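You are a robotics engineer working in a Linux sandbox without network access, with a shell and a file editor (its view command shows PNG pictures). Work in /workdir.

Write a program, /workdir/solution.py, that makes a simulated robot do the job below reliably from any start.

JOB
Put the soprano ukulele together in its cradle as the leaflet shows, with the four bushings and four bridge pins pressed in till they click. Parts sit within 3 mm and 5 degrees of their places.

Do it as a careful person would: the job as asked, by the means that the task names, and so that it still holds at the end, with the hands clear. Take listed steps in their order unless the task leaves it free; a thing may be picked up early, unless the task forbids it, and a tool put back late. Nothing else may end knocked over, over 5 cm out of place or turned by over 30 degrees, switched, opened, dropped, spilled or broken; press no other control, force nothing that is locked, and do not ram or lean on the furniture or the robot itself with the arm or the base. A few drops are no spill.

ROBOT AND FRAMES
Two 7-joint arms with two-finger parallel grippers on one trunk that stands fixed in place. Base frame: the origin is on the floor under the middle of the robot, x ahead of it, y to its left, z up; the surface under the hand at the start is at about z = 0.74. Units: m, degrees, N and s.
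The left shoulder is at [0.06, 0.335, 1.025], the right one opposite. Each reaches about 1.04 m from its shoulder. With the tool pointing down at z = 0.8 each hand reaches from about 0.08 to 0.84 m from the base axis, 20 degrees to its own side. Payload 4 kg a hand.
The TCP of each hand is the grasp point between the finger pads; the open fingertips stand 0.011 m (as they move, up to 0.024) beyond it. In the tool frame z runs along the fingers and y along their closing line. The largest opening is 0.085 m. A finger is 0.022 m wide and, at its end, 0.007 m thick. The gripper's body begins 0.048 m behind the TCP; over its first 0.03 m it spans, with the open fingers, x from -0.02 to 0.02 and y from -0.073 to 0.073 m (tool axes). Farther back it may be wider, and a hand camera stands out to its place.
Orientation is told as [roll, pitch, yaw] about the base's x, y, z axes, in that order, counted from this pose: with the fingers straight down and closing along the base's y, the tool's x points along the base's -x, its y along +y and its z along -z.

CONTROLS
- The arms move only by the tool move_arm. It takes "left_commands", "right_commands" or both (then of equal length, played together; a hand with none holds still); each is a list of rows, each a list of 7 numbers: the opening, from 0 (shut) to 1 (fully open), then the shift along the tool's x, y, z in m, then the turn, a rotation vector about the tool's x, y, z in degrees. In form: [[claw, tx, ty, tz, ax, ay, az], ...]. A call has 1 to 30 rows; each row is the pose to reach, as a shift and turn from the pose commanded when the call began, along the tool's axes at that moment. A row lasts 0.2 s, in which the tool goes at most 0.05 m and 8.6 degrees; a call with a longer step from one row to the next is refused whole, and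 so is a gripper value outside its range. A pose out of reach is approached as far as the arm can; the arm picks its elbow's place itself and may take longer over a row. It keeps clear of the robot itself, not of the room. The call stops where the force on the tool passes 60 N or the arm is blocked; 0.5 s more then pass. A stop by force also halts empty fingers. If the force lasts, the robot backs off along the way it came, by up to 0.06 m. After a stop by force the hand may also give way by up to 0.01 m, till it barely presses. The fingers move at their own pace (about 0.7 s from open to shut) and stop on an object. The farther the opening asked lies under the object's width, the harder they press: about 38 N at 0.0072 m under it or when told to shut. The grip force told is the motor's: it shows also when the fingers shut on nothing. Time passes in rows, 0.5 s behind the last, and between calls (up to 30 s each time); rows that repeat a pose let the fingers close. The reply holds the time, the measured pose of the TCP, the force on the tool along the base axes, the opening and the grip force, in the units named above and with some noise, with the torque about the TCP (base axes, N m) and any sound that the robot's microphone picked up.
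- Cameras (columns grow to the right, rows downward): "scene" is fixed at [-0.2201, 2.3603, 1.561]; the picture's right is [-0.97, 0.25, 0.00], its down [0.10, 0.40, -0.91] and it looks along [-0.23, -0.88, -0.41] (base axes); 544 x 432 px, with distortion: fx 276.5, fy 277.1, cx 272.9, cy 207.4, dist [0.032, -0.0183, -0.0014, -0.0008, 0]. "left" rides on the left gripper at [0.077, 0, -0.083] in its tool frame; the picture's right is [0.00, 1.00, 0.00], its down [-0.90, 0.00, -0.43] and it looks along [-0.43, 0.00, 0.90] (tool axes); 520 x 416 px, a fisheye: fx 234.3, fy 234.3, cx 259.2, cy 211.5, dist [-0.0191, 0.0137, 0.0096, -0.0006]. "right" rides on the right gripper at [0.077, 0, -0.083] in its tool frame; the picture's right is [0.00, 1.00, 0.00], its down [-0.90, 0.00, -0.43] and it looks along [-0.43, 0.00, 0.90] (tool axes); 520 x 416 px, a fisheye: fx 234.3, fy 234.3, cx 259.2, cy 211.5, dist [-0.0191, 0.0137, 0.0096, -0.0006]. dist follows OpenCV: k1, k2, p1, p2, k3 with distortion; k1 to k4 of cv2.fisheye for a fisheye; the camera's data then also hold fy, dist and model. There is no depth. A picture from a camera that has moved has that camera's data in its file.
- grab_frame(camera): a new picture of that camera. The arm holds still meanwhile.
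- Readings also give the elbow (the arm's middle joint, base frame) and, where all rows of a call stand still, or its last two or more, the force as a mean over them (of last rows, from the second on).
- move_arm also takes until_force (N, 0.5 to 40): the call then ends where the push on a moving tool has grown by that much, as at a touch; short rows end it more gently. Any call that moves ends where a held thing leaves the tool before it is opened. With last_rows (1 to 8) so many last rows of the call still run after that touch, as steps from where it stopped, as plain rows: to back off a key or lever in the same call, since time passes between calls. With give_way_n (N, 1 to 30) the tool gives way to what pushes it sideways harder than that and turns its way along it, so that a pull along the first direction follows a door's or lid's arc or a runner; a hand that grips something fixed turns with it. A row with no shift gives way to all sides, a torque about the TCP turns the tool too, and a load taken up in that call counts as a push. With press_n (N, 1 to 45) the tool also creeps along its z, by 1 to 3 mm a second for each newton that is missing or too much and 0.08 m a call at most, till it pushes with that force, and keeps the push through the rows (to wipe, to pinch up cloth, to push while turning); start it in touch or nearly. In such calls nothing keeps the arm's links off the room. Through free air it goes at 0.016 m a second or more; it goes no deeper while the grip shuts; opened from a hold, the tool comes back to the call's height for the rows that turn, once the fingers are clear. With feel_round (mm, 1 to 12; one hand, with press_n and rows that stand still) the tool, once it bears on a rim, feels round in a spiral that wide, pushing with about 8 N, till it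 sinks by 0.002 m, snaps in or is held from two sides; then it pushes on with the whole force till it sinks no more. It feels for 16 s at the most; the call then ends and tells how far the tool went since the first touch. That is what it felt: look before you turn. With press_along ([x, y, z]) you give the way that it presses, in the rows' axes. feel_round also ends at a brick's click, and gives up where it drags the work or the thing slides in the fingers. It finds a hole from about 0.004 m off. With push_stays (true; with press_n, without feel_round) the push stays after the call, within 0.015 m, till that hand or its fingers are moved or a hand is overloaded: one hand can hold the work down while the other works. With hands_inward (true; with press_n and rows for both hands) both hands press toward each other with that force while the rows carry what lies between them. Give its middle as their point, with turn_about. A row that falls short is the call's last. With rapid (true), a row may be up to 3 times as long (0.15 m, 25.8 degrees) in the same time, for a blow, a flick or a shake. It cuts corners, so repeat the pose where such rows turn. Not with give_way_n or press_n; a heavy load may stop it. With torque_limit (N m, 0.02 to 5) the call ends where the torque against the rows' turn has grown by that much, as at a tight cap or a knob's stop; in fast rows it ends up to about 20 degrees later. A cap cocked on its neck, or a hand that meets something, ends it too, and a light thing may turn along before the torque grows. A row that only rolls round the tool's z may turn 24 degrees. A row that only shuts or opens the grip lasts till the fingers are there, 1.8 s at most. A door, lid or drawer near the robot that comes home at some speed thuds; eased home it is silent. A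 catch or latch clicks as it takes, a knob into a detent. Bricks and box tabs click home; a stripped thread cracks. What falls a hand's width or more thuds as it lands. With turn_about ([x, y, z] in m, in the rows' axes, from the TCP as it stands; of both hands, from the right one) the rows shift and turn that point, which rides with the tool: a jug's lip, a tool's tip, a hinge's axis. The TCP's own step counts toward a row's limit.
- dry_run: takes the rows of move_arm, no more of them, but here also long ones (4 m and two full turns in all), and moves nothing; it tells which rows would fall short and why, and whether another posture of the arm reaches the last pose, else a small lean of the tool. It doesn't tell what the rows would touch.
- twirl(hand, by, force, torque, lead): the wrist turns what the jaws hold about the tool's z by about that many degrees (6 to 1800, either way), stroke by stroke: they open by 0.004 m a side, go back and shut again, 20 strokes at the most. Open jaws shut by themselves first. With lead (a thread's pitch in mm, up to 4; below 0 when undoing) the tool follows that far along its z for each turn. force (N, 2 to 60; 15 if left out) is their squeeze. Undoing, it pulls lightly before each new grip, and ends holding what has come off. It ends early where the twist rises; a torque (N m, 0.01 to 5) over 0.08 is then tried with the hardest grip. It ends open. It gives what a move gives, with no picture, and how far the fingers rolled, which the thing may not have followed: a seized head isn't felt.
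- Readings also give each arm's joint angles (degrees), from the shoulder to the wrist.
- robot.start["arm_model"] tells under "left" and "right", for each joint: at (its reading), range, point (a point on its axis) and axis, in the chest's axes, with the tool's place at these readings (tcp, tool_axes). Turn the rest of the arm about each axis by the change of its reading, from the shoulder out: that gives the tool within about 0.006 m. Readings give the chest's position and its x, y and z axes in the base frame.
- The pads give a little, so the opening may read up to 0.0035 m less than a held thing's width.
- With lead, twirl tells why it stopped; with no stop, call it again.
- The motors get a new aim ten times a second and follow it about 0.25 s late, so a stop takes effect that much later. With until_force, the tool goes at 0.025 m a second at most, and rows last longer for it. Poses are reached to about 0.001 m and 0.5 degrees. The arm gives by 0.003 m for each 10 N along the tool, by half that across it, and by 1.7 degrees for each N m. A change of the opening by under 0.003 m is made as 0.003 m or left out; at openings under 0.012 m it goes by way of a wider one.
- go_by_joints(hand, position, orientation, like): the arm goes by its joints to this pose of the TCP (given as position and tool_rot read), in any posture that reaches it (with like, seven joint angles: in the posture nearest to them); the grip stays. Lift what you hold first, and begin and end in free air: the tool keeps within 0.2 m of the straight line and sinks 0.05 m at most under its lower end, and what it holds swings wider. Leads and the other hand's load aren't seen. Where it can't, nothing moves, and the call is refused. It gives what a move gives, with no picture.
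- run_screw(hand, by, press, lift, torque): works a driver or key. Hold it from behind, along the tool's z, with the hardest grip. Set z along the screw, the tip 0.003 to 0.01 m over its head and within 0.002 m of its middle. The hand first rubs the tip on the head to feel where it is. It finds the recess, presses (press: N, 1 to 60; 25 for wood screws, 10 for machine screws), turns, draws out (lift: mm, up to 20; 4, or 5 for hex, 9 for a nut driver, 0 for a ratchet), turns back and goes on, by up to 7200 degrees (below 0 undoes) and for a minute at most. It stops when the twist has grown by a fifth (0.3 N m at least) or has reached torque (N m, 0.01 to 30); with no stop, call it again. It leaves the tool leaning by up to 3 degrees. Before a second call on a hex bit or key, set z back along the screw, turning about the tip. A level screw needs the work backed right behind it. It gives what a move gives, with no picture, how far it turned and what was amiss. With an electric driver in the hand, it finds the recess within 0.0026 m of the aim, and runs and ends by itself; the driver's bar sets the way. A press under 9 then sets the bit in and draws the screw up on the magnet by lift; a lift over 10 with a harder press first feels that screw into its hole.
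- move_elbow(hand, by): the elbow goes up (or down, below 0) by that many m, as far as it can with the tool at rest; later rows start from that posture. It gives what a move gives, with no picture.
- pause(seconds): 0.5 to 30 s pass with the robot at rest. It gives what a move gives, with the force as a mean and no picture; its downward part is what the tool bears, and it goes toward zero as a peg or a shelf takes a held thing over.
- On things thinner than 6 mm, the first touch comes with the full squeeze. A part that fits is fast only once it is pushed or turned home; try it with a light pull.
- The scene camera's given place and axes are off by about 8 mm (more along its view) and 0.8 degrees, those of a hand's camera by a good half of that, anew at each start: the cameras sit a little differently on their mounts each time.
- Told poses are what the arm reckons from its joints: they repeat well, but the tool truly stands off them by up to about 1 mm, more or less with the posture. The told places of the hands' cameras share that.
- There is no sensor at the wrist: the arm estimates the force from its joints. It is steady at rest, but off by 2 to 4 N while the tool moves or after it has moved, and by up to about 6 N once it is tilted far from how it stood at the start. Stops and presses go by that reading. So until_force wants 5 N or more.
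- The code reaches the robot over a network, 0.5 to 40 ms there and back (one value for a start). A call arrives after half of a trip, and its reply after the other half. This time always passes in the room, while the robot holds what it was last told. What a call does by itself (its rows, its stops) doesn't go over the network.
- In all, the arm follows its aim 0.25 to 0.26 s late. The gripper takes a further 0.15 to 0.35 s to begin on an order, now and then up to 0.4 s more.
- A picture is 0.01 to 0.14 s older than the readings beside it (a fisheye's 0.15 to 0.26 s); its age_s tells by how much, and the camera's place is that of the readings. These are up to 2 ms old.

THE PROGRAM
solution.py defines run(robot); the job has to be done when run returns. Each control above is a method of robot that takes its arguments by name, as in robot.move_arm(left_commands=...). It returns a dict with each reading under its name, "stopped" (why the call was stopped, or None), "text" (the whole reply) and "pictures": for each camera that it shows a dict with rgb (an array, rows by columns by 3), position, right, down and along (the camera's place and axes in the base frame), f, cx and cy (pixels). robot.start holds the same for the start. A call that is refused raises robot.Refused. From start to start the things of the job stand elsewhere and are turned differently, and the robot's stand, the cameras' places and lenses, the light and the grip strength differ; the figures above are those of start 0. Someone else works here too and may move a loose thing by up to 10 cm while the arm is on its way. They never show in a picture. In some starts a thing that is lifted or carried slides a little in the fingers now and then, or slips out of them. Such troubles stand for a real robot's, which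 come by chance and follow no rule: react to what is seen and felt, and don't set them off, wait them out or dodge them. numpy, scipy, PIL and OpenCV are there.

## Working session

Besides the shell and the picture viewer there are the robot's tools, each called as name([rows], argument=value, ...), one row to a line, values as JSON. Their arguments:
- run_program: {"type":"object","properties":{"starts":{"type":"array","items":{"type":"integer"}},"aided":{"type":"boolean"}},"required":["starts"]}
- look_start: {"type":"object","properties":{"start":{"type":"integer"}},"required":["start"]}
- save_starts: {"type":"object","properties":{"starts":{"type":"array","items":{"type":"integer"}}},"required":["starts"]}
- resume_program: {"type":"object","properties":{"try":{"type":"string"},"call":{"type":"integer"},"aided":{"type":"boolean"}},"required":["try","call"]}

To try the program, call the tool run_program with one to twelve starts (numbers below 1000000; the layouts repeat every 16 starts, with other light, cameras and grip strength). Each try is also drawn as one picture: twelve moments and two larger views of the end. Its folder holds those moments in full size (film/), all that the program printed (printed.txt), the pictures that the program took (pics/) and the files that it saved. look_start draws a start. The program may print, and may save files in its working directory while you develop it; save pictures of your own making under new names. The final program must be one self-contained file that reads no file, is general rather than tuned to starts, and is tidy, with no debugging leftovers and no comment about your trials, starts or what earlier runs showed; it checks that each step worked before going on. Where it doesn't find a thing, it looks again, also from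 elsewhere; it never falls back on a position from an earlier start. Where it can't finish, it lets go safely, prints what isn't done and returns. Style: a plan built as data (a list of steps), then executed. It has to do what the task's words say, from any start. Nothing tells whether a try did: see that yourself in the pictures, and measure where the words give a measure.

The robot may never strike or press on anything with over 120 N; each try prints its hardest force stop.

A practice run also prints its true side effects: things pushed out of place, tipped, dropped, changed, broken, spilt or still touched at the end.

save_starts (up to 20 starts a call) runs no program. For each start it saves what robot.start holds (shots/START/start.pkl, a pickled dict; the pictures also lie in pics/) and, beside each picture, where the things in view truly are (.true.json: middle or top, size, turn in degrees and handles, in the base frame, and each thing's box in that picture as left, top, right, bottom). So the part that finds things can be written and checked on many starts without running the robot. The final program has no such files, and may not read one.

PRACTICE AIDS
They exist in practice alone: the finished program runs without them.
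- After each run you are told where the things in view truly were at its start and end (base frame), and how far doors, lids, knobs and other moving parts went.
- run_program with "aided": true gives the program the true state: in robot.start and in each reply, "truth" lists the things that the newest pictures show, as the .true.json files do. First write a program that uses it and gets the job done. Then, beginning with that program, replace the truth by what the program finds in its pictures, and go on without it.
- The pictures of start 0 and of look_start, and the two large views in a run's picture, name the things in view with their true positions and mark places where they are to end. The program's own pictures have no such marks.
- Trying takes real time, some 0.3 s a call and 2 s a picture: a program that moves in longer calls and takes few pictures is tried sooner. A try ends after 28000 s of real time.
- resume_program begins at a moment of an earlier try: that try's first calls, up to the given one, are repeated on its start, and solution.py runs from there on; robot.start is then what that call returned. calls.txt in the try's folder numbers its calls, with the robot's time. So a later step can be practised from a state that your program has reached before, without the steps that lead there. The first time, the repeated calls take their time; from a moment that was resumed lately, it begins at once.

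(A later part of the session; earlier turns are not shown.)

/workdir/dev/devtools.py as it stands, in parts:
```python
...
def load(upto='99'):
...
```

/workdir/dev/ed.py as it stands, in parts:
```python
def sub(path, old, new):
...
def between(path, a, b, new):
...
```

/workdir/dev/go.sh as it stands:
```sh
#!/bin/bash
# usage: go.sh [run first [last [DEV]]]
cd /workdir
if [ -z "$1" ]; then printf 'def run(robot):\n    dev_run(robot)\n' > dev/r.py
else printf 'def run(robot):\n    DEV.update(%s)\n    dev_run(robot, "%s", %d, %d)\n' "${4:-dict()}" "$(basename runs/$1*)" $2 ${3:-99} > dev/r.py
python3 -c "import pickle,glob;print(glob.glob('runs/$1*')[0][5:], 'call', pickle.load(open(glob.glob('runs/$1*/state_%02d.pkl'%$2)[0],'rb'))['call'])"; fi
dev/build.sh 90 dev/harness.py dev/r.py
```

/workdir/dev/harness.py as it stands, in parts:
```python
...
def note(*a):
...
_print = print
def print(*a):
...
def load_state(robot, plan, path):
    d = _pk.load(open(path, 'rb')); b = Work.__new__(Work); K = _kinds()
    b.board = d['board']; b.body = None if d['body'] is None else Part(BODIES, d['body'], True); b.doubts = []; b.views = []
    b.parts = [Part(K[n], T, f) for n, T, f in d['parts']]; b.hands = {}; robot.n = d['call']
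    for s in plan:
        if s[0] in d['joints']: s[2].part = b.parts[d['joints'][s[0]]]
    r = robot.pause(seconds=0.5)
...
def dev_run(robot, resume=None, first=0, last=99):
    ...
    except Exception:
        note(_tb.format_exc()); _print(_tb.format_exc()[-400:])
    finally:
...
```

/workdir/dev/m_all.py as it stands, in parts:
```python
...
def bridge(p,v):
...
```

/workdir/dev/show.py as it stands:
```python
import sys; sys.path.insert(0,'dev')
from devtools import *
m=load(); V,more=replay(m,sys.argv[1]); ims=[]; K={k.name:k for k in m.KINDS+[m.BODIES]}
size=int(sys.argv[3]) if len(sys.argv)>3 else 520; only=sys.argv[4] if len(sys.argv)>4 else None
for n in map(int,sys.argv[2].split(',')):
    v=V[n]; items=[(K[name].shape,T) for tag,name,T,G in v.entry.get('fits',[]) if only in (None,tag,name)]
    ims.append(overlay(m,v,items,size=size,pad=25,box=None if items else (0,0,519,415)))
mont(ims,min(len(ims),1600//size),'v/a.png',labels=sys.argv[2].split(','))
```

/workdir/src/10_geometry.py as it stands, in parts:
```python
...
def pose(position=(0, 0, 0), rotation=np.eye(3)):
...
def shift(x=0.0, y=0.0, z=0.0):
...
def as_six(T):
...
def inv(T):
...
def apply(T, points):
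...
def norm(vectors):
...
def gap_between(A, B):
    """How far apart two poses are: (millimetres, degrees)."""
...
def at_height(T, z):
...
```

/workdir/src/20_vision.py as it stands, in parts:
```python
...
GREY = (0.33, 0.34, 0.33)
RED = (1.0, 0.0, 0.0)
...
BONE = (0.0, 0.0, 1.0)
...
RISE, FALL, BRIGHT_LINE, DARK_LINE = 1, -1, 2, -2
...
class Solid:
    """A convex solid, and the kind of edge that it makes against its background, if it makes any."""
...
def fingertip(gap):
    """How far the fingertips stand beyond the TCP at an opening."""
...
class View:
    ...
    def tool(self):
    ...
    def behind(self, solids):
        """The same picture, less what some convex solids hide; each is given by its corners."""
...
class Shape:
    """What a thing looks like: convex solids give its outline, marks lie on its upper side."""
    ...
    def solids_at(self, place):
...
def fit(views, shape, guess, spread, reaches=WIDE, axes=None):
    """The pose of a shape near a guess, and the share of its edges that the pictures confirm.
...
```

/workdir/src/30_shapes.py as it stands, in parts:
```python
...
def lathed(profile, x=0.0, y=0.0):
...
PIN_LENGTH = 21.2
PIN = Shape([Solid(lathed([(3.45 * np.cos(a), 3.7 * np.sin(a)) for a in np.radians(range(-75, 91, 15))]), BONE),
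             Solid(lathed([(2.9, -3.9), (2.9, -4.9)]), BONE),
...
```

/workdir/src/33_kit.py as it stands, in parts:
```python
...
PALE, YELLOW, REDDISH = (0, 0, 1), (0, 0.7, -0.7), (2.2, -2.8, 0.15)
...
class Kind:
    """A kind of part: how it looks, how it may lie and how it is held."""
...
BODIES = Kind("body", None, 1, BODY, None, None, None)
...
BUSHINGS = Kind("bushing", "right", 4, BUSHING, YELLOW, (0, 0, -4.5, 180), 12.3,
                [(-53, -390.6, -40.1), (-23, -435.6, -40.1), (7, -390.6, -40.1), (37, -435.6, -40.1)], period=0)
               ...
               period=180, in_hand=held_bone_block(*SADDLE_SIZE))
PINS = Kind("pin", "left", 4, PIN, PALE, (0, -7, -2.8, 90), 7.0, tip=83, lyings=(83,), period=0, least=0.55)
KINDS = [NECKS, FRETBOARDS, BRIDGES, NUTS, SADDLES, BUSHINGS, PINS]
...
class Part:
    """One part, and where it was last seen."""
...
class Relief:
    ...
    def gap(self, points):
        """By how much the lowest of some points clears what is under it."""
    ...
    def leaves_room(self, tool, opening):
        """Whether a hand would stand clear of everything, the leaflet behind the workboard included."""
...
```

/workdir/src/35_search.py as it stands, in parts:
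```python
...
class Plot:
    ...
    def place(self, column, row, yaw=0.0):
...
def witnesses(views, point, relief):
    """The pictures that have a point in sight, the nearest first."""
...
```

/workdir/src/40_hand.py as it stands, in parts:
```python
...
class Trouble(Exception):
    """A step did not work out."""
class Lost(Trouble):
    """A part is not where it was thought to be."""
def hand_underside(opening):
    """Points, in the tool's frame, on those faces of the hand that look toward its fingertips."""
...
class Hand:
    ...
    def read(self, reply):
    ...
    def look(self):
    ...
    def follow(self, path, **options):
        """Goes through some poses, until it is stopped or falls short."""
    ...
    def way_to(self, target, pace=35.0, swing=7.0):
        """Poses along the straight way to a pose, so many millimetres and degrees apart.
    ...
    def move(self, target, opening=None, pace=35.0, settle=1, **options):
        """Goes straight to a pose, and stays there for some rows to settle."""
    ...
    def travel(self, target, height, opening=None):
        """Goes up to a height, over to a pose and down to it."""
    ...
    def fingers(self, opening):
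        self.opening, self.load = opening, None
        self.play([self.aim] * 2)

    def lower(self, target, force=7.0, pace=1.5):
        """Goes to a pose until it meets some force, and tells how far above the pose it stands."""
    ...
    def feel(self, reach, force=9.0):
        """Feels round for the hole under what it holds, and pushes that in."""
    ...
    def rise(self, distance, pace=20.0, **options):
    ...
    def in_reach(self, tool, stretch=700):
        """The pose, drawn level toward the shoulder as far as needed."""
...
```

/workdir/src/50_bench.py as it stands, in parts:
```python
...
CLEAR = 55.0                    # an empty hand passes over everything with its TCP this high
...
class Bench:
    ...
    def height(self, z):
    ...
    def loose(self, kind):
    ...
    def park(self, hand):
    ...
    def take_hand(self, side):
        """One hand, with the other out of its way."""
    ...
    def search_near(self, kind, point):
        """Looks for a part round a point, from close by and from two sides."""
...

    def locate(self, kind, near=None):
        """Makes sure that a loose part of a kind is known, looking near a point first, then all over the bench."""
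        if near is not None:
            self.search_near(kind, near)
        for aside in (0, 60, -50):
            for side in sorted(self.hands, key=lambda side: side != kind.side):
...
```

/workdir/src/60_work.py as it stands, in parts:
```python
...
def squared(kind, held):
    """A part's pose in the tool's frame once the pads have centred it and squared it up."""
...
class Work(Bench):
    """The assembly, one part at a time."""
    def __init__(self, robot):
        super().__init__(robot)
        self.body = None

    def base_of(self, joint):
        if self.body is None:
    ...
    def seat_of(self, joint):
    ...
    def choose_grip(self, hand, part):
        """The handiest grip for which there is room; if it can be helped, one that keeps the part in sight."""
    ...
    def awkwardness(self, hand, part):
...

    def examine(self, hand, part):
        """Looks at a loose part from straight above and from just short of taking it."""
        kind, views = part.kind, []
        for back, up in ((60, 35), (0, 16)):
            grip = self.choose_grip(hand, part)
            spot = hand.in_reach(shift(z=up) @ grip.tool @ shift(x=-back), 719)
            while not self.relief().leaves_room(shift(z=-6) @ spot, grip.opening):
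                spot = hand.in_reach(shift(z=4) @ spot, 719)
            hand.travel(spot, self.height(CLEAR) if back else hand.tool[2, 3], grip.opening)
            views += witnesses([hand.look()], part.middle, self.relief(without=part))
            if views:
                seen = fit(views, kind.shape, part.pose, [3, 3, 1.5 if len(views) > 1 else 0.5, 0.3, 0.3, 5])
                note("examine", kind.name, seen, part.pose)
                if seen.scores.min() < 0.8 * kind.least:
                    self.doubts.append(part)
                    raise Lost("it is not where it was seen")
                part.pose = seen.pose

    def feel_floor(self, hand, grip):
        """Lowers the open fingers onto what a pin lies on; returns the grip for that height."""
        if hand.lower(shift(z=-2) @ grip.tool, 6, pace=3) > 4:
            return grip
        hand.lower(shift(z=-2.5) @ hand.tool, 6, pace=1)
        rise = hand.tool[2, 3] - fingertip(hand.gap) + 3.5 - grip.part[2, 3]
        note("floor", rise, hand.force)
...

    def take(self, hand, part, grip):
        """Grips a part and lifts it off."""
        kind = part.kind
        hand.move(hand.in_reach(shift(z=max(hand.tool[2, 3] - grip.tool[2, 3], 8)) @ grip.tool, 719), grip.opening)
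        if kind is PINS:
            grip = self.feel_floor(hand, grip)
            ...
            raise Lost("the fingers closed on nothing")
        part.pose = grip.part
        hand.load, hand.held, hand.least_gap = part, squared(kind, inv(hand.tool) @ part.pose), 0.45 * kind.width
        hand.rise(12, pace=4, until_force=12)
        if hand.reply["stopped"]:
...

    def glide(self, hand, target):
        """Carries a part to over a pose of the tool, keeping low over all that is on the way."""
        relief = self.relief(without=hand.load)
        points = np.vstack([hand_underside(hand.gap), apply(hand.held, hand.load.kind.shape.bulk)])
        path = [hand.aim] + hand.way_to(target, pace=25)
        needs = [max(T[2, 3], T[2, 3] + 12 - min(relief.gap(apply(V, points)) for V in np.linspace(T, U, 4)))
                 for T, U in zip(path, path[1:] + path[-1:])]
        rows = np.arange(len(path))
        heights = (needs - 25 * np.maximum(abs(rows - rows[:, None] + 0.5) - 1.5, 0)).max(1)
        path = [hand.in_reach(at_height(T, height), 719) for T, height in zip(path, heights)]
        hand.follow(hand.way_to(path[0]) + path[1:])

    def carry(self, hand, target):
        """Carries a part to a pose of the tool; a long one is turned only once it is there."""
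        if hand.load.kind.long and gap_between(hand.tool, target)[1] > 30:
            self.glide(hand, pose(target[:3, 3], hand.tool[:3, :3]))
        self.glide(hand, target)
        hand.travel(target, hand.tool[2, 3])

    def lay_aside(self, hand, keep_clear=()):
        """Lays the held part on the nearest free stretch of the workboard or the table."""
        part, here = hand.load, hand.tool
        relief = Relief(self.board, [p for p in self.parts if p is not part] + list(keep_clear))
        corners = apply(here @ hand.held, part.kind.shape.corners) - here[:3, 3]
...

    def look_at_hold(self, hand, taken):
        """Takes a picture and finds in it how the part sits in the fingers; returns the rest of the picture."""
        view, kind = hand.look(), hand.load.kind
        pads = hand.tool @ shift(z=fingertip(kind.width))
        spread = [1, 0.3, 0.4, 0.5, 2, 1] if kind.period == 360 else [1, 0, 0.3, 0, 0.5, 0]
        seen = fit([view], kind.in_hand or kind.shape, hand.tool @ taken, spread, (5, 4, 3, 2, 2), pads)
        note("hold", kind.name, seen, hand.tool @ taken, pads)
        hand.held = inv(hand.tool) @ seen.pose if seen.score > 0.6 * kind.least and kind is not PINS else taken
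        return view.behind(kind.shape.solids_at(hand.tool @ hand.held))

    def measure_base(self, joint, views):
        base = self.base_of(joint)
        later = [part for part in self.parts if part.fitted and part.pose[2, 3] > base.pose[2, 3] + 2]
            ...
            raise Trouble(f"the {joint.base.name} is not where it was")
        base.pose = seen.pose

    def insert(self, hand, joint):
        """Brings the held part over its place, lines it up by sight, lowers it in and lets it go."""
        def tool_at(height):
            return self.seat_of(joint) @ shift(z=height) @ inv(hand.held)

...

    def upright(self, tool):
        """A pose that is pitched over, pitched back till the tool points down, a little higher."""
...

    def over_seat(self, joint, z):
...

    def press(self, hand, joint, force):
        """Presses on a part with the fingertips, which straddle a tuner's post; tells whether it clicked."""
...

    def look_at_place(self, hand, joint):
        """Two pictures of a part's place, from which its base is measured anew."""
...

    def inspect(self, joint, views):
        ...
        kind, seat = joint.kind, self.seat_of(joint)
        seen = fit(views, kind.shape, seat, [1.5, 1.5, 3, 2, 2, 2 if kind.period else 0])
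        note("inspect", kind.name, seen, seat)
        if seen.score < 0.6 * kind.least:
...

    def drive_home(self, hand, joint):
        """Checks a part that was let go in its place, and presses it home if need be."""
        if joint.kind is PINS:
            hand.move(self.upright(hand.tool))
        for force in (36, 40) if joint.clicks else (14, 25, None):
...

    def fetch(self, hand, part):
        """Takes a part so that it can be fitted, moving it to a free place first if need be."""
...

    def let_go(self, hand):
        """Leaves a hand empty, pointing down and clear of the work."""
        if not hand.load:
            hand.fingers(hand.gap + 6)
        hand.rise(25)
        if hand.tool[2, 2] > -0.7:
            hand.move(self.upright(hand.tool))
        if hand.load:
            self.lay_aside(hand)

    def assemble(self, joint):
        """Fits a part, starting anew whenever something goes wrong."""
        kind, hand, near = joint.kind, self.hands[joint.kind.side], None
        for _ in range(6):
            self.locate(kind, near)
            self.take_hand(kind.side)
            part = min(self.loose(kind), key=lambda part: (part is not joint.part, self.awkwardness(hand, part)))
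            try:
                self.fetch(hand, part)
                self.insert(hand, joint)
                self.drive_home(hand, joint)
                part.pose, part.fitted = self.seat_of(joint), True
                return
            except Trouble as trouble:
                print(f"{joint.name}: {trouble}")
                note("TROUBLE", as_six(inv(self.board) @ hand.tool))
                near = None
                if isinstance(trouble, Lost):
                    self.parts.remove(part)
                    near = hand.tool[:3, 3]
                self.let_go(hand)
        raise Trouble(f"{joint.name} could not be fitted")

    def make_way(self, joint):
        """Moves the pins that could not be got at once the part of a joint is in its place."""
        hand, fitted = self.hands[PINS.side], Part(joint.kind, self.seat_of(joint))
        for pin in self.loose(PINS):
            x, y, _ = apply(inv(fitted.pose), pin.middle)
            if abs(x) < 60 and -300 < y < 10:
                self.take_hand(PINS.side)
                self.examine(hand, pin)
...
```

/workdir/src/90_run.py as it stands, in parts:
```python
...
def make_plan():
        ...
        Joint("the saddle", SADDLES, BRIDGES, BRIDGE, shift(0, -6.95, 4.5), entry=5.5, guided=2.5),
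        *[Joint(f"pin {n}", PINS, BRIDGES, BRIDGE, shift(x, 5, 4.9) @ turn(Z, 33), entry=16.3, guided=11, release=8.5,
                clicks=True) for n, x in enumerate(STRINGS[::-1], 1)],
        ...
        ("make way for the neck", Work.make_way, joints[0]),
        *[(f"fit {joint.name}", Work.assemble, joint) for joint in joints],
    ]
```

View /workdir/v/a.png

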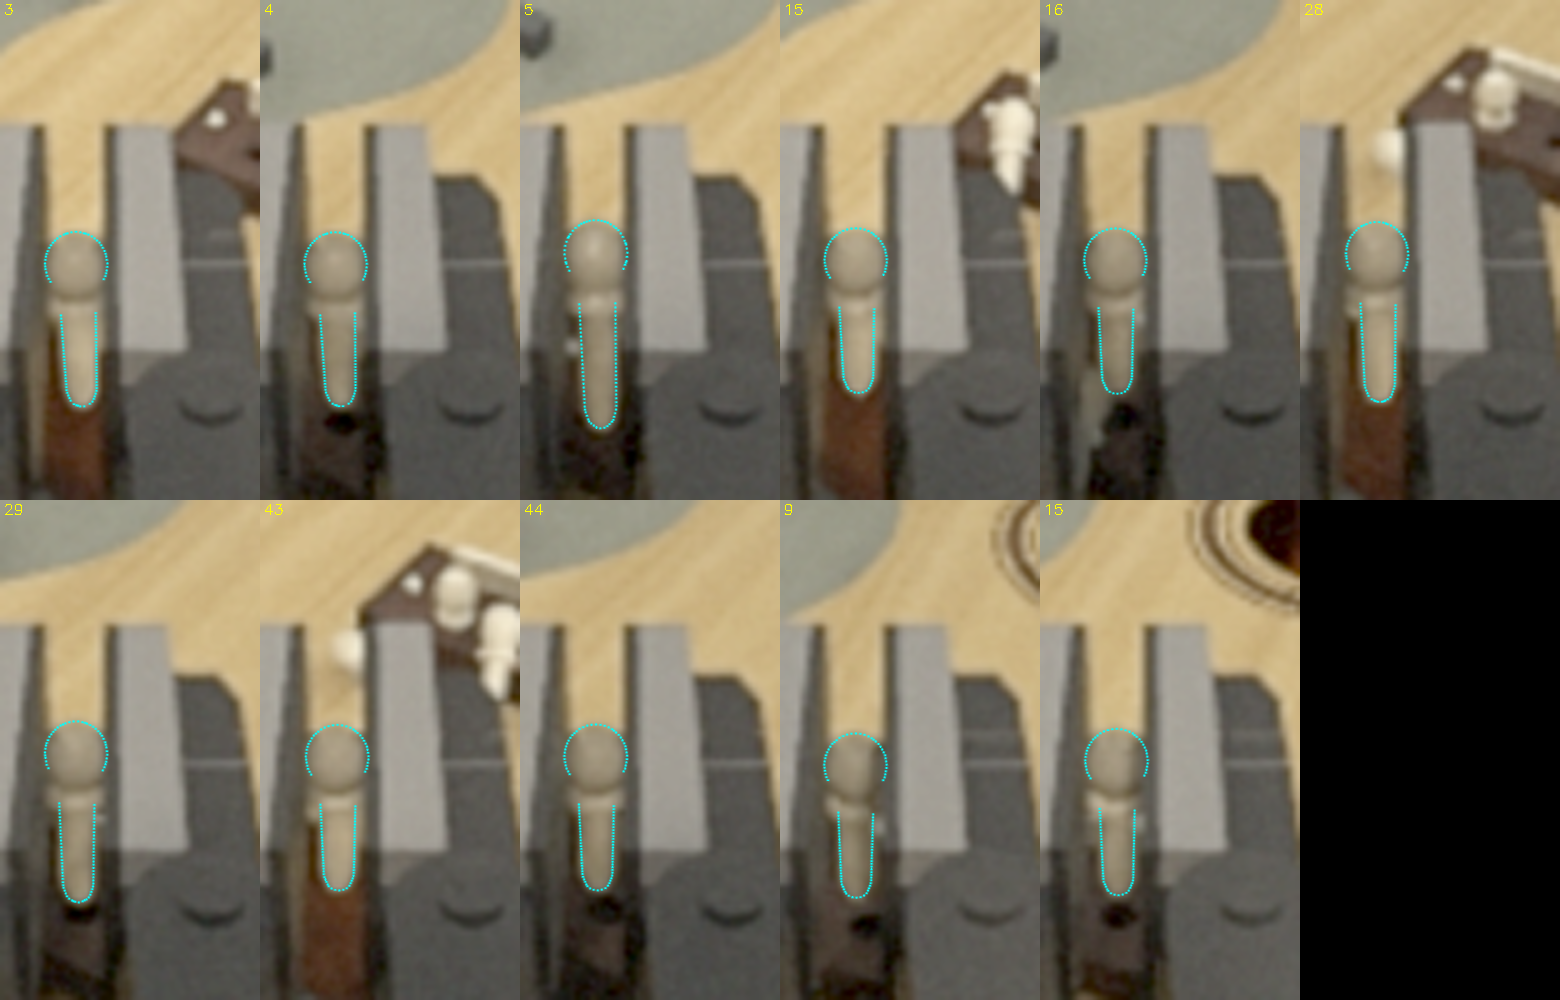

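```bash
cd /workdir && python3 - <<'E'
import sys; sys.path.insert(0,'dev')
from ed import *
between('src/30_shapes.py','PIN = Shape(',None,'''PIN_BALL = lathed([(3.45 * np.cos(a), 3.7 * np.sin(a)) for a in np.radians(range(-75, 91, 15))])
PIN_SHANK = lathed([(2.0, -3), (1.7, -19.4), (1.4, -20.8), (0.7, -21.6)])
PIN = Shape([Solid(PIN_BALL, BONE), Solid(lathed([(2.9, -3.9), (2.9, -4.9)]), BONE), Solid(PIN_SHANK, BONE)],
            spacing=0.8)
# In the fingers' shade its ball is darker than the body's top, and its point paler than the bridge.
HELD_PIN = Shape([Solid(PIN_BALL, RED, RISE), Solid(lathed([(3.45, 0), (3.45, -5)])), Solid(PIN_SHANK, GREY)],
                 spacing=0.5)
''')
sub('src/33_kit.py','''PINS = Kind("pin", "left", 4, PIN, PALE, (0, -7, -2.8, 90), 7.0, tip=83, lyings=(83,), period=0, least=0.55)''',
'''PINS = Kind("pin", "left", 4, PIN, PALE, (0, -7, -3.6, 90), 7.0, tip=83, lyings=(83,), period=0, least=0.55,
            in_hand=HELD_PIN)''')
W='src/60_work.py'
sub(W,"fingertip(hand.gap) + 3.5 - grip.part[2, 3]","fingertip(hand.gap) + 4.3 - grip.part[2, 3]")
between(W,"    def look_at_hold(","    def measure_base(",'''    def look_at_hold(self, hand, taken):
        """Takes a picture and finds in it how the part sits in the fingers; returns the rest of the picture."""
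        view, kind = hand.look(), hand.load.kind
        pivot = hand.tool @ (pose(taken[:3, 3]) if kind is PINS else shift(z=fingertip(kind.width)))
        spread = {PINS: [1.5, 0.3, 0.15, 0, 10, 2]}.get(kind) or (
            [1, 0.3, 0.4, 0.5, 2, 1] if kind.period == 360 else [1, 0, 0.3, 0, 0.5, 0])
        seen = fit([view], kind.in_hand or kind.shape, hand.tool @ taken, spread, (5, 4, 3, 2, 2), pivot)
        note("hold", kind.name, seen, hand.tool @ taken, pivot)
        hand.held = inv(hand.tool) @ seen.pose if seen.score > 0.6 * kind.least else taken
        return view.behind(kind.shape.solids_at(hand.tool @ hand.held))

''')
between(W,"    def insert(","    def upright(",'''    def tool_at(self, hand, joint, height):
        """The tool's pose when the held part is at a height over its seat."""
        return self.seat_of(joint) @ shift(z=height) @ inv(hand.held)

    def line_up(self, hand, joint, taken, views):
        """Holds a part just over its place, and measures both until the pictures ask for no more change."""
        for _ in range(3):
            hover = self.tool_at(hand, joint, joint.entry + (9 if joint.kind is PINS else 6))
            hand.move(hover, pace=4, settle=3, until_force=8)
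            entry = self.tool_at(hand, joint, joint.entry)
            self.measure_base(joint, views + [self.look_at_hold(hand, taken)])
            if max(gap_between(entry, self.tool_at(hand, joint, joint.entry))) < 2.5:
                return

    def insert(self, hand, joint):
        """Brings the held part over its place, lines it up by sight, lowers it in and lets it go."""
        kind, taken, views = joint.kind, hand.held, []
        if kind is PINS:
            lookouts = [self.tool_at(hand, joint, joint.entry + 10) @ shift(0, y, -70) for y in (30, -30)]
        else:
            lookouts = [self.tool_at(hand, joint, joint.entry + 22) @ (shift(y=45) if kind.long else shift(x=-60))]
        self.carry(hand, self.upright(lookouts[0]) if kind is PINS else lookouts[0])
        for lookout in lookouts:
            if max(gap_between(hand.aim, lookout)) > 3:
                hand.move(lookout, settle=3)
            views.append(self.look_at_hold(hand, taken))
        hand.move(self.tool_at(hand, joint, joint.entry + 16))
        for further in (0, 0, 1.3, -1.3) if kind is PINS else (0, 0, 0):
            self.line_up(hand, joint, taken, views)
            seated = self.tool_at(hand, joint, 0) @ shift(z=further)
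            hand.move(shift(z=joint.entry + 2) @ seated, pace=4, settle=2)
            high = hand.lower(shift(z=joint.release) @ seated, 6) + joint.release
            note("lowered", high, hand.force, as_six(inv(seated) @ hand.tool))
            if high > joint.guided and kind is not PINS:
                hand.feel(2.5)
                high = hand.tool[2, 3] - seated[2, 3]
                note("felt", high, hand.force, as_six(inv(seated) @ hand.tool))
            if high < joint.guided:
                joint.part, hand.load.pose = hand.load, hand.tool @ hand.held
                hand.fingers(kind.width + 7)
                hand.rise(22)
                return
            hand.rise(4)
        raise Trouble("it does not go in")

''')
between(W,"    def press(","    def look_at_place(",'''    def touch(self, hand, joint):
        """Sets the fingertips on a part, astride a tuner's post; returns their pose were it home."""
        opening = 7 if joint.kind is BUSHINGS else 0
        home = self.over_seat(joint, (3.7 if joint.kind is PINS else 0) + fingertip(opening))
        hand.travel(shift(z=20) @ home, hand.tool[2, 3], opening)
        hand.lower(shift(z=-3) @ home, 6, pace=2)
        note("touch", hand.tool[2, 3] - home[2, 3], hand.force)
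        return home

    def press(self, hand, home, forces):
        """Presses on what the fingertips touch, ever harder until it clicks; tells whether it did."""
        clicks = hand.clicks
        for force in forces:
            high = hand.lower(shift(z=-20) @ home, force, pace=1) - 20
            note("pushed", high, hand.force, hand.clicks - clicks)
            hand.move(shift(z=max(high, 0) + 3) @ home)
            if hand.clicks > clicks:
                break
        hand.rise(18)
        return hand.clicks > clicks

''')
between(W,"    def drive_home(","    def fetch(",'''    def settle_in(self, hand, joint):
        """Checks a part that was let go in its place, and presses it down if it stands proud."""
        for force in (14, 25, None):
            across, up, angle = self.inspect(joint, self.look_at_place(hand, joint))
            note("misfit", across, up, angle)
            if across < 2 and abs(up) < 1.5 and angle < 3:
                return
            if force is None or across > 3.5 or angle > 15:
                raise Trouble("it does not sit in its place")
            self.press(hand, self.touch(hand, joint), [force])

    def click_in(self, hand, joint):
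        """Presses a part that was let go in its place until it clicks."""
        clicks = hand.clicks
        if joint.kind is PINS:
            hand.move(self.upright(hand.tool))
        self.look_at_place(hand, joint)
        home = self.touch(hand, joint)
        if hand.tool[2, 3] < home[2, 3] - 1.5:
            raise Lost("it is not in its place")
        if not self.press(hand, home, (25, 34, 40)):
            raise Trouble("it does not click")

''')
sub(W,"                self.drive_home(hand, joint)\n","                (self.click_in if joint.clicks else self.settle_in)(hand, joint)\n")
sub(W,"        clicks = hand.clicks\n        if joint.kind is PINS:\n            hand.move(self.upright","        if joint.kind is PINS:\n            hand.move(self.upright")
sub('src/90_run.py',"guided=11, release=8.5","guided=10, release=5.5")
sub('src/40_hand.py',"        self.opening, self.load = opening, None","        self.opening, self.load = min(opening, 85), None")
E
dev/go.sh 023 16
```

```text
023_start14 call 371
1649 solution.py
```

resume_program(try="023_start14", call=371, aided=true)

```text
start 14: the program ran to its end; ended at 893 s after 254 calls; force stops 0; side effects: none; picture: runs/025_start14/film.png
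truly, at the start (base frame, m): ukulele neck middle [0.778, -0.125, 0.779], turned -90.0 degrees; fretboard middle [0.785, 0.171, 0.765], turned -90.0 degrees; bone nut middle [0.775, -0.315, 0.766], turned -90.0 degrees; bridge middle [0.77, 0.35, 0.765], turned -90.0 degrees; bone saddle middle [0.61, 0.31, 0.766], turned -90.0 degrees; bridge pin middle [0.541, 0.429, 0.743], turned -96.0 degrees; bridge pin middle [0.526, 0.309, 0.743], turned 159.0 degrees; tuner bushing middle [0.58, -0.28, 0.764], turned -90.0 degrees; tuner bushing middle [0.61, -0.325, 0.764], turned -90.0 degrees; tuner bushing middle [0.64, -0.28, 0.764], turned -90.0 degrees; tuner bushing middle [0.67, -0.325, 0.764], turned -90.0 degrees; soprano ukulele body middle [0.633, 0.155, 0.784], turned -90.0 degrees; ukulele workboard middle [0.685, 0.02, 0.767], turned -90.0 degrees
truly, at the end (base frame, m): ukulele neck middle [0.634, -0.092, 0.794], turned -90.0 degrees; fretboard middle [0.634, -0.03, 0.81], turned -89.0 degrees; bone nut middle [0.634, -0.138, 0.81], turned -90.0 degrees; bridge middle [0.633, 0.216, 0.812], turned -90.0 degrees; bone saddle middle [0.633, 0.209, 0.816], turned -90.0 degrees; bridge pin middle [0.653, 0.221, 0.812], turned 105.0 degrees; bridge pin middle [0.627, 0.221, 0.812], turned -72.0 degrees; bridge pin middle [0.64, 0.221, 0.812], turned 133.0 degrees; bridge pin middle [0.614, 0.221, 0.812], turned -138.0 degrees; tuner bushing middle [0.65, -0.171, 0.808], turned -50.0 degrees; tuner bushing middle [0.618, -0.172, 0.808], turned -91.0 degrees; tuner bushing middle [0.65, -0.206, 0.808], turned -90.0 degrees; tuner bushing middle [0.618, -0.207, 0.808], turned -89.0 degrees; soprano ukulele body middle [0.633, 0.153, 0.784], turned -90.0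 degrees; ukulele workboard middle [0.685, 0.02, 0.767], turned -90.0 degrees; ukulele leaflet middle [0.958, 0.097, 0.873], turned -91.0 degrees
pin 1: it is not where it was seen
pin 3: it is not where it was seen
pin 3: it is not where it was seen
pin 4: it is not where it was seen
```

```bash
cd /workdir && cut -c1-170 runs/025_start14/notes.txt | head -100
```

```text
 372  476.8 ==== step 16 fit pin 1 real 0
 375  483.6 examine pin [-0.67 -0.16  0.62 -0.    0.17  0.02] [0.67] #0
 378  486.1 examine pin [ 0.06 -2.96 -0.74 -0.01 -3.4  -0.42] [0.61 0.44] #1
 378  486.1 PRINT pin 1: it is not where it was seen
 378  486.1 TROUBLE [  -9.7   323.01  -27.12 -111.75  140.99    0.11]
 391  516.1 examine pin [ 0.28 -0.04 -0.22 -0.01  2.51  0.3 ] [0.71] #4
 394  518.7 examine pin [-0.05 -1.52 -0.44 -0.01 -3.69 -0.45] [0.72 0.63] #5
 397  522.9 floor 0.61 [-0.4  1.   6.3]
 399  525.1 grip 6.70 0.09
 405  539.0 hold pin [-0.31  0.15  0.   -0.   -3.21 -2.97] [0.56] #6
 407  540.5 hold pin [ 0.96 -0.15 -0.   -0.   -7.65 -0.51] [0.64] #7
 410  543.4 hold pin [ 0.94 -0.04  0.    0.   -6.95  0.  ] [0.55] #8
 410  543.4 base bridge [-0.56  0.32 -2.04  0.01  0.   -0.26] [0.59 0.8  0.77] #8
 412  547.5 lowered 7.34 [ 0.4 -1.2  3.6] [ 7.34 -0.19 -0.51  0.34  0.18  0.19]
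 421  558.5 base bridge [ 0.61  0.57  1.21 -0.    0.01  0.2 ] [0.83 0.76] #10
 424  564.2 touch 5.35 [ 0.8 -0.5  1.7]
 425  569.8    > heard: snap
 425  569.8 pushed -0.05 [-1.3 -0.2  5.6] 1
 427  571.6 ==== step 17 fit pin 2 real 44
 430  576.5 examine pin [-0.22 -0.09 -0.08 -0.01  0.21  0.03] [0.64] #11
 433  579.2 examine pin [-0.09 -1.69 -0.42 -0.04 -0.62 -0.08] [0.59 0.59] #12
 436  584.0 floor 1.85 [-0.5  1.2  8.4]
 438  586.2 grip 6.70 0.08
 443  594.9 hold pin [ -0.82   0.43  -0.01   0.   -14.53  -2.46] [0.32] #13
 445  596.5 hold pin [ 0.46 -0.02 -0.    0.   -2.85  0.13] [0.58] #14
 448  599.3 hold pin [ 0.53  0.05  0.    0.   -2.58  0.29] [0.52] #15
 448  599.3 base bridge [-0.41 -0.33 -1.49  0.01 -0.   -0.2 ] [0.79 0.79 0.85] #15
 450  603.1 lowered 10.65 [-1.5 -0.4  0.1] [10.63  0.13 -0.73 -0.17  0.09  0.18]
 453  605.8 hold pin [ 0.42  0.01  0.01  0.   -3.53  0.23] [0.47] #16
 453  605.8 base bridge [-0.06 -0.37 -0.27 -0.01 -0.01 -0.06] [0.79 0.8  0.08] #16
 455  609.7 lowered 7.74 [-2.  -1.5  3.6] [ 7.72 -0.4  -0.7  -0.02  0.07 -0.28]
 464  620.7 base bridge [0.64 0.26 1.95 0.02 0.   0.45] [0.82 0.75] #18
 467  626.3 touch 5.76 [0.6 0.6 3. ]
 468  632.1    > heard: snap
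 468  632.1 pushed -0.24 [0.9 0.1 5.3] 1
 470  634.0 ==== step 18 fit pin 3 real 77
 474  644.7 examine pin [ 0.12 -0.14  0.39 -0.   -1.38 -0.17] [0.74] #19
 478  655.2 examine pin [ 0.29 -1.99 -0.04 -0.01  1.96  0.24] [0.77 0.36] #20
 478  655.2 PRINT pin 3: it is not where it was seen
 478  655.2 TROUBLE [  58.43  307.78  -26.8    89.9  -155.92   -0.24]
 490  676.4 examine pin [-0.08 -0.27  0.84 -0.   -2.12 -0.25] [0.79] #23
 493  679.1 examine pin [-0.15  0.25  0.05  0.05 -0.72 -0.08] [0.76 0.79] #24
 496  684.2 floor -1.15 [-0.1  0.5  5.6]
 498  686.6 grip 10.50 -0.72
 508  699.5 examine pin [-0.53 -0.26  1.96 -0.    3.25  0.4 ] [0.1] #25
 508  699.5 PRINT pin 3: it is not where it was seen
 508  699.5 TROUBLE [-101.21  197.29   -8.13   -4.23 -179.91    0.57]
 520  722.6 examine pin [-0.17 -0.14 -0.08 -0.02 -0.57 -0.07] [0.78] #28
 523  725.2 examine pin [ 0.09 -1.2  -0.35 -0.03  0.3   0.04] [0.76 0.52] #29
 526  729.9 floor 1.24 [-0.5  1.5  8.1]
 528  732.1 grip 6.70 0.08
 533  741.6 hold pin [ 3.98  0.44  0.03 -0.   -9.27 -4.04] [0.52] #30
 535  743.1 hold pin [ 1.01 -0.12  0.   -0.   -2.04 -0.21] [0.54] #31
 538  746.0 hold pin [ 0.96 -0.    0.01 -0.   -1.63  0.03] [0.51] #32
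 538  746.0 base bridge [-0.34 -0.16 -1.42 -0.01 -0.01 -0.37] [0.84 0.82 0.65] #32
 540  750.2 lowered 7.12 [-0.8 -0.6  5.6] [ 7.04  0.12 -1.22  0.23  0.25  0.28]
 549  761.8 base bridge [ 0.37 -0.03  1.15 -0.01 -0.    0.25] [0.79 0.74] #34
 552  767.3 touch 5.83 [-0.4  0.7  2.8]
 553  773.1    > heard: snap
 553  773.1 pushed 0.03 [-0.7  1.1  4.4] 1
 555  774.9 ==== step 19 fit pin 4 real 142
 558  779.7 examine pin [-0.45 -0.21 -0.03 -0.03 -0.59 -0.07] [0.9] #35
 562  790.5 examine pin [-0.01  2.07  0.48 -0.05 -0.47 -0.06] [0.81 0.73] #36
 565  795.1 floor -1.72 [-0.6  1.2  5.7]
 567  797.4 grip 25.30 -0.32
 577  810.7 examine pin [ 0.89 -0.18  1.39  0.    0.47  0.06] [0.08] #37
 577  810.7 PRINT pin 4: it is not where it was seen
 577  810.7 TROUBLE [ 97.98 308.02  -8.18  46.03 173.92  -0.39]
 590  841.3 examine pin [-0.26 -0.11  0.1  -0.01  0.42  0.05] [0.7] #40
 593  844.0 examine pin [ 0.04 -0.48 -0.16 -0.04 -1.91 -0.24] [0.71 0.62] #41
 596  848.8 floor -0.13 [0.4 1.  7.3]
 598  851.0 grip 7.30 -0.32
 603  860.0 hold pin [-0.43  0.42  0.    0.   -4.28 -2.54] [0.58] #42
 605  861.6 hold pin [-0.48 -0.18 -0.01 -0.   -6.94  0.61] [0.67] #43
 608  864.5 hold pin [-0.52 -0.1  -0.01 -0.   -6.6   0.8 ] [0.51] #44
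 608  864.5 base bridge [-0.4   0.19 -1.03  0.    0.   -0.46] [0.91 0.76 0.86] #44
 610  868.5 lowered 7.15 [-0.4 -1.5  4.6] [ 7.15  0.07  0.04 -0.01  0.   -0.02]
 619  879.9 base bridge [ 0.26 -0.16  1.17  0.   -0.01  0.46] [0.74 0.71] #46
 622  885.4 touch 5.59 [ 0.  -0.7  3.3]
 623  891.1    > heard: snap
 623  891.1 pushed -0.11 [0.3 1.2 4.8] 1
```

```bash
cd /workdir && export OMP_NUM_THREADS=1 && python3 dev/show.py 025 0,1,4,5,11,12,19,20,25,29,35,36,37,40,41 320
```

```text
(no output)
```

View /workdir/v/a.png

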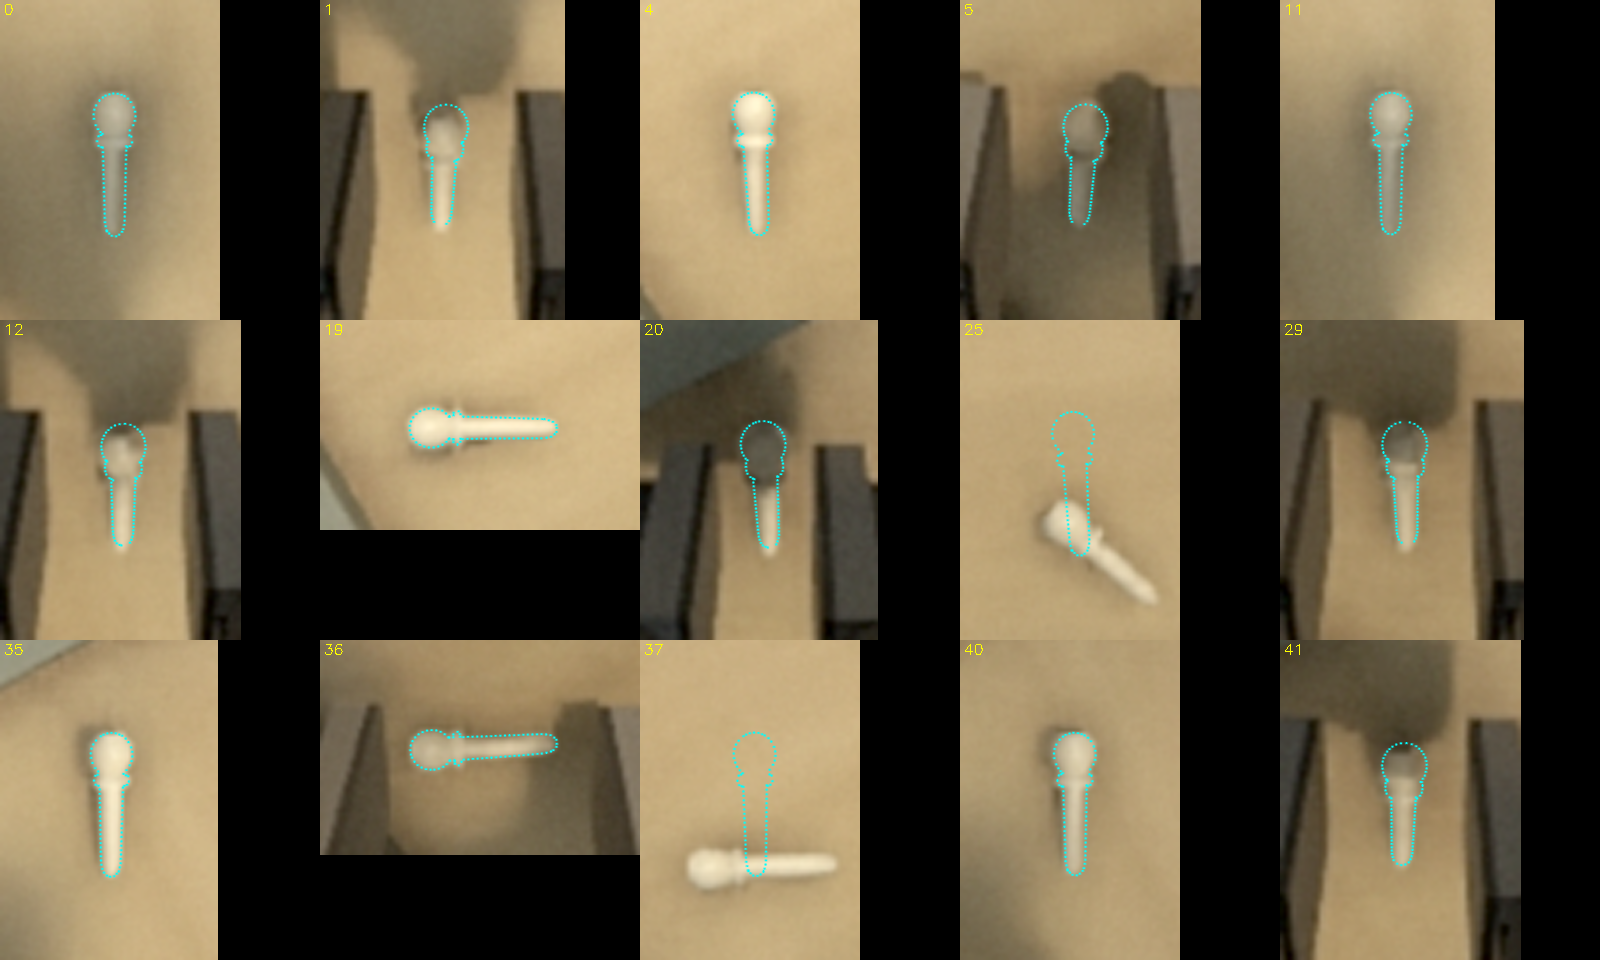

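```bash
cd /workdir && python3 - <<'E'
import sys; sys.path.insert(0,'dev')
from ed import *
between('src/30_shapes.py','PIN_SHANK = ',None,'''PIN_HEAD = Shape([Solid(PIN_BALL, BONE), Solid(lathed([(2.9, -3.9), (2.9, -4.9)]), BONE)], spacing=0.8)
PIN = Shape(PIN_HEAD.solids + [Solid(lathed([(1.85, -3), (1.55, -18.2), (0.9, -PIN_LENGTH)]), BONE)], spacing=0.8)
# In the fingers' shade its ball is darker than the body's top, and its point paler than the bridge.
HELD_PIN = Shape([Solid(PIN_BALL, RED, RISE), Solid(lathed([(3.45, 0), (3.45, -5)])),
                  Solid(lathed([(2.0, -3), (1.7, -19.4), (1.4, -20.8), (0.7, -21.6)]), GREY)], spacing=0.5)
''')
W='src/60_work.py'
between(W,"    def examine(","    def feel_floor(",'''    def examine(self, hand, part):
        """Looks at a loose part from straight above and, for its height, from just short of taking it."""
        kind, views = part.kind, []
        for back, up in [(60, 35)] if kind is PINS else [(60, 35), (0, 16)]:
            grip = self.choose_grip(hand, part)
            spot = hand.in_reach(shift(z=up) @ grip.tool @ shift(x=-back), 719)
            while not self.relief().leaves_room(shift(z=-6) @ spot, grip.opening):
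                spot = hand.in_reach(shift(z=4) @ spot, 719)
            if back:
                hand.travel(spot, self.height(CLEAR), grip.opening)
            else:
                self.go(hand, spot, grip.opening)
            views += witnesses([hand.look()], part.middle, self.relief(without=part))
            if views:
                seen = fit(views, kind.shape, part.pose, [3, 3, 1.5 if len(views) > 1 else 0.5, 0.3, 0.3, 5])
                note("examine", kind.name, seen, part.pose)
                if seen.scores[0] < 0.8 * kind.least or seen.scores[-1] < 0.5 * kind.least:
                    self.doubts.append(part)
                    raise Lost("it is not where it was seen")
                part.pose = seen.pose

''')
sub(W,"""        hand.move(hand.in_reach(shift(z=max(hand.tool[2, 3] - grip.tool[2, 3], 8)) @ grip.tool, 719), grip.opening)
""","""        self.go(hand, hand.in_reach(shift(z=14) @ grip.tool, 719), grip.opening)
""")
sub(W,"""        part.pose = grip.part
        hand.load, hand.held, hand.least_gap = part, squared(kind, inv(hand.tool) @ part.pose), 0.45 * kind.width
""","""        part.pose, held = grip.part, inv(hand.tool) @ grip.part
        hand.load, hand.held, hand.least_gap = part, squared(kind, held) if grip.proper else held, 0.45 * kind.width
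""")
between(W,"    def glide(","    def lay_aside(",'''    def glide(self, hand, target):
        """Goes to over a pose of the tool, keeping low over all that is on the way."""
        relief, points = self.relief(without=hand.load), hand_underside(max(hand.gap, hand.opening))
        if hand.load:
            points = np.vstack([points, apply(hand.held, hand.load.kind.shape.bulk)])
        path = [hand.aim] + hand.way_to(target, pace=25)
        needs = [max(T[2, 3], T[2, 3] + 10 - min(relief.gap(apply(V, points)) for V in np.linspace(T, U, 4)))
                 for T, U in zip(path, path[1:] + path[-1:])]
        rows = np.arange(len(path))
        heights = (needs - 25 * np.maximum(abs(rows - rows[:, None] + 0.5) - 1.5, 0)).max(1)
        path = [hand.in_reach(at_height(T, height), 719) for T, height in zip(path, heights)]
        hand.follow(hand.way_to(path[0]) + path[1:])

    def go(self, hand, target, opening=0):
        """Takes a hand and its load to a pose of the tool; a long part is turned only once it is there."""
        hand.opening = opening
        if hand.load and hand.load.kind.long and gap_between(hand.tool, target)[1] > 30:
            self.glide(hand, pose(target[:3, 3], hand.tool[:3, :3]))
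        if norm((target - hand.aim)[:2, 3]) > 3 or gap_between(hand.aim, target)[1] > 3:
            self.glide(hand, target)
        hand.travel(target, hand.aim[2, 3])

''')
s=open(W).read().replace("self.carry(","self.go("); open(W,'w').write(s)
between(W,"    def measure_base(","    def tool_at(",'''    def bare(self, part, views):
        """Some pictures, less the parts that have been fitted on top of one."""
        later = [other for other in self.parts if other.fitted and other.pose[2, 3] > part.pose[2, 3] + 2]
        return [view.behind([s for other in later for s in other.kind.shape.solids_at(other.pose)]) for view in views]

    def measure_base(self, joint, views):
        """Finds anew where a joint's base lies; what has been fitted moves with it."""
        base = self.base_of(joint)
        seen = fit(self.bare(base, views), joint.landmarks, base.pose, [1.5, 1.5, 0.7, 0.1, 0.1, 0.5])
        note("base", joint.base.name, seen, base.pose, self.seat_of(joint))
        if seen.score < 0.3:
            raise Trouble(f"the {joint.base.name} is not where it was")
        moved = seen.pose @ inv(base.pose)
        for part in [self.body] + self.parts:
            if part is base or part.fitted and base is not self.body and part.pose[2, 3] > base.pose[2, 3] + 2 \\
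                    and abs(part.middle - base.middle)[1] < 160:
                part.pose = moved @ part.pose

''')
sub(W,"""        moved = seen.pose @ inv(base.pose)
        for part in [self.body] + self.parts:
            if part is base or part.fitted and base is not self.body and part.pose[2, 3] > base.pose[2, 3] + 2 \\
                    and abs(part.middle - base.middle)[1] < 160:
                part.pose = moved @ part.pose
""","""        base.pose = seen.pose
        for done in self.done:
            if done.base is joint.base is not BODIES:
                done.part.pose = self.seat_of(done)
""")
sub(W,"        self.body = None\n","        self.body = None\n        self.done = []                  # the joints that have their parts\n")
sub(W,"""        seen = fit(views, kind.shape, seat, [1.5, 1.5, 3, 2, 2, 2 if kind.period else 0])
""","""        spread = [1.5, 1.5, 3, 0, 0, 0] if joint.clicks else [1.5, 1.5, 3, 2, 2, 2]
        seen = fit(self.bare(joint.part, views), PIN_HEAD if kind is PINS else kind.shape, seat, spread)
""")
sub(W,"home[2, 3] - 1.5:","home[2, 3] + joint.release - 3.3:")
between(W,"    def let_go(",None,'''    def let_go(self, hand):
        """Leaves a hand empty, pointing down and clear of the work."""
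        if not hand.load:
            hand.fingers(hand.gap + 6)
        hand.rise(25)
        if hand.tool[2, 2] > -0.7:
            hand.move(self.upright(hand.tool))
        if hand.load:
            self.lay_aside(hand)

    def recover(self, hand, part, trouble):
        """Empties the hand after a mishap with a part, and looks for the part if it is gone."""
        print(f"The {part.kind.name}: {trouble}.")
        note("TROUBLE", as_six(inv(self.board) @ hand.tool))
        point = hand.tool[:3, 3]
        try:
            self.let_go(hand)
        except Lost as slip:
            return self.recover(hand, part, slip)
        if isinstance(trouble, Lost):
            self.parts.remove(part)
            self.search_near(part.kind, point)

    def assemble(self, joint):
        """Fits a part, starting anew whenever something goes wrong."""
        for _ in range(8):
            self.locate(joint.kind)
            hand = self.take_hand(joint.kind.side)
            part = min(self.loose(joint.kind), key=lambda part: (part is not joint.part, self.awkwardness(hand, part)))
            try:
                self.fetch(hand, part)
                self.insert(hand, joint)
                (self.click_in if joint.clicks else self.settle_in)(hand, joint)
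            except Trouble as trouble:
                self.recover(hand, part, trouble)
            else:
                part.pose, part.fitted = self.seat_of(joint), True
                self.done.append(joint)
                return
        raise Trouble("it went wrong every time")

    def make_way(self, joint):
        """Moves the pins that could not be got at once the part of a joint is in its place."""
        fitted = Part(joint.kind, self.seat_of(joint))
        for _ in range(6):
            pins = [pin for pin in self.loose(PINS) if (abs(apply(inv(fitted.pose), pin.middle)[:2] + (0, 145)) < (60, 155)).all()]
            if not pins:
                return
            hand = self.take_hand(PINS.side)
            try:
                self.examine(hand, pins[0])
                self.take(hand, pins[0], self.choose_grip(hand, pins[0]))
                self.lay_aside(hand, [fitted])
            except Trouble as trouble:
                self.recover(hand, pins[0], trouble)

    def check(self, joints):
        """Looks whether some parts that lie close together still sit in their places."""
        hand = self.take_hand(joints[0].kind.side)
        hand.rise(30)
        views = self.look_at_place(hand, joints[0])
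        for joint in joints:
            across, up, angle = self.inspect(joint, views)
            note("misfit", across, up, angle)
            if np.hypot(across, up) > 3 or angle > 5:
                print(f"{joint.name} has left its place")

    def stand_clear(self):
        for hand in self.hands.values():
            self.let_go(hand)
            self.park(hand)
''')
B='src/50_bench.py'
sub(B,'''    def locate(self, kind, near=None):
        """Makes sure that a loose part of a kind is known, looking near a point first, then all over the bench."""
        if near is not None:
            self.search_near(kind, near)
''','''    def locate(self, kind):
        """Makes sure that a loose part of a kind is known, looking all over the bench if need be."""
''')
R='src/90_run.py'
sub(R,'''        *[(f"fit {joint.name}", Work.assemble, joint) for joint in joints],
''','''        *[(f"fit {joint.name}", Work.assemble, joint) for joint in joints],
        ("check the bridge, the saddle and the pins", Work.check, [joints[8], joints[7], *joints[9:]]),
        ("check the nut and the bushings", Work.check, [*joints[3:7], joints[2]]),
        ("check the neck and the fretboard", Work.check, [joints[1], joints[0]]),
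        ("take the hands away", Work.stand_clear),
''')
sub('dev/harness.py',"        if s[0] in d['joints']: s[2].part = b.parts[d['joints'][s[0]]]","        if s[0] in d['joints']: s[2].part = b.parts[d['joints'][s[0]]]; b.done += [s[2]] * s[2].part.fitted")
sub('dev/harness.py',"b.doubts = []; b.views = []","b.doubts = []; b.views = []; b.done = []")
sub('dev/harness.py',"_print(_tb.format_exc()[-400:])","_print('step', n, _tb.format_exc()[-120:])")
E
dev/go.sh
```

```text
1692 solution.py
```

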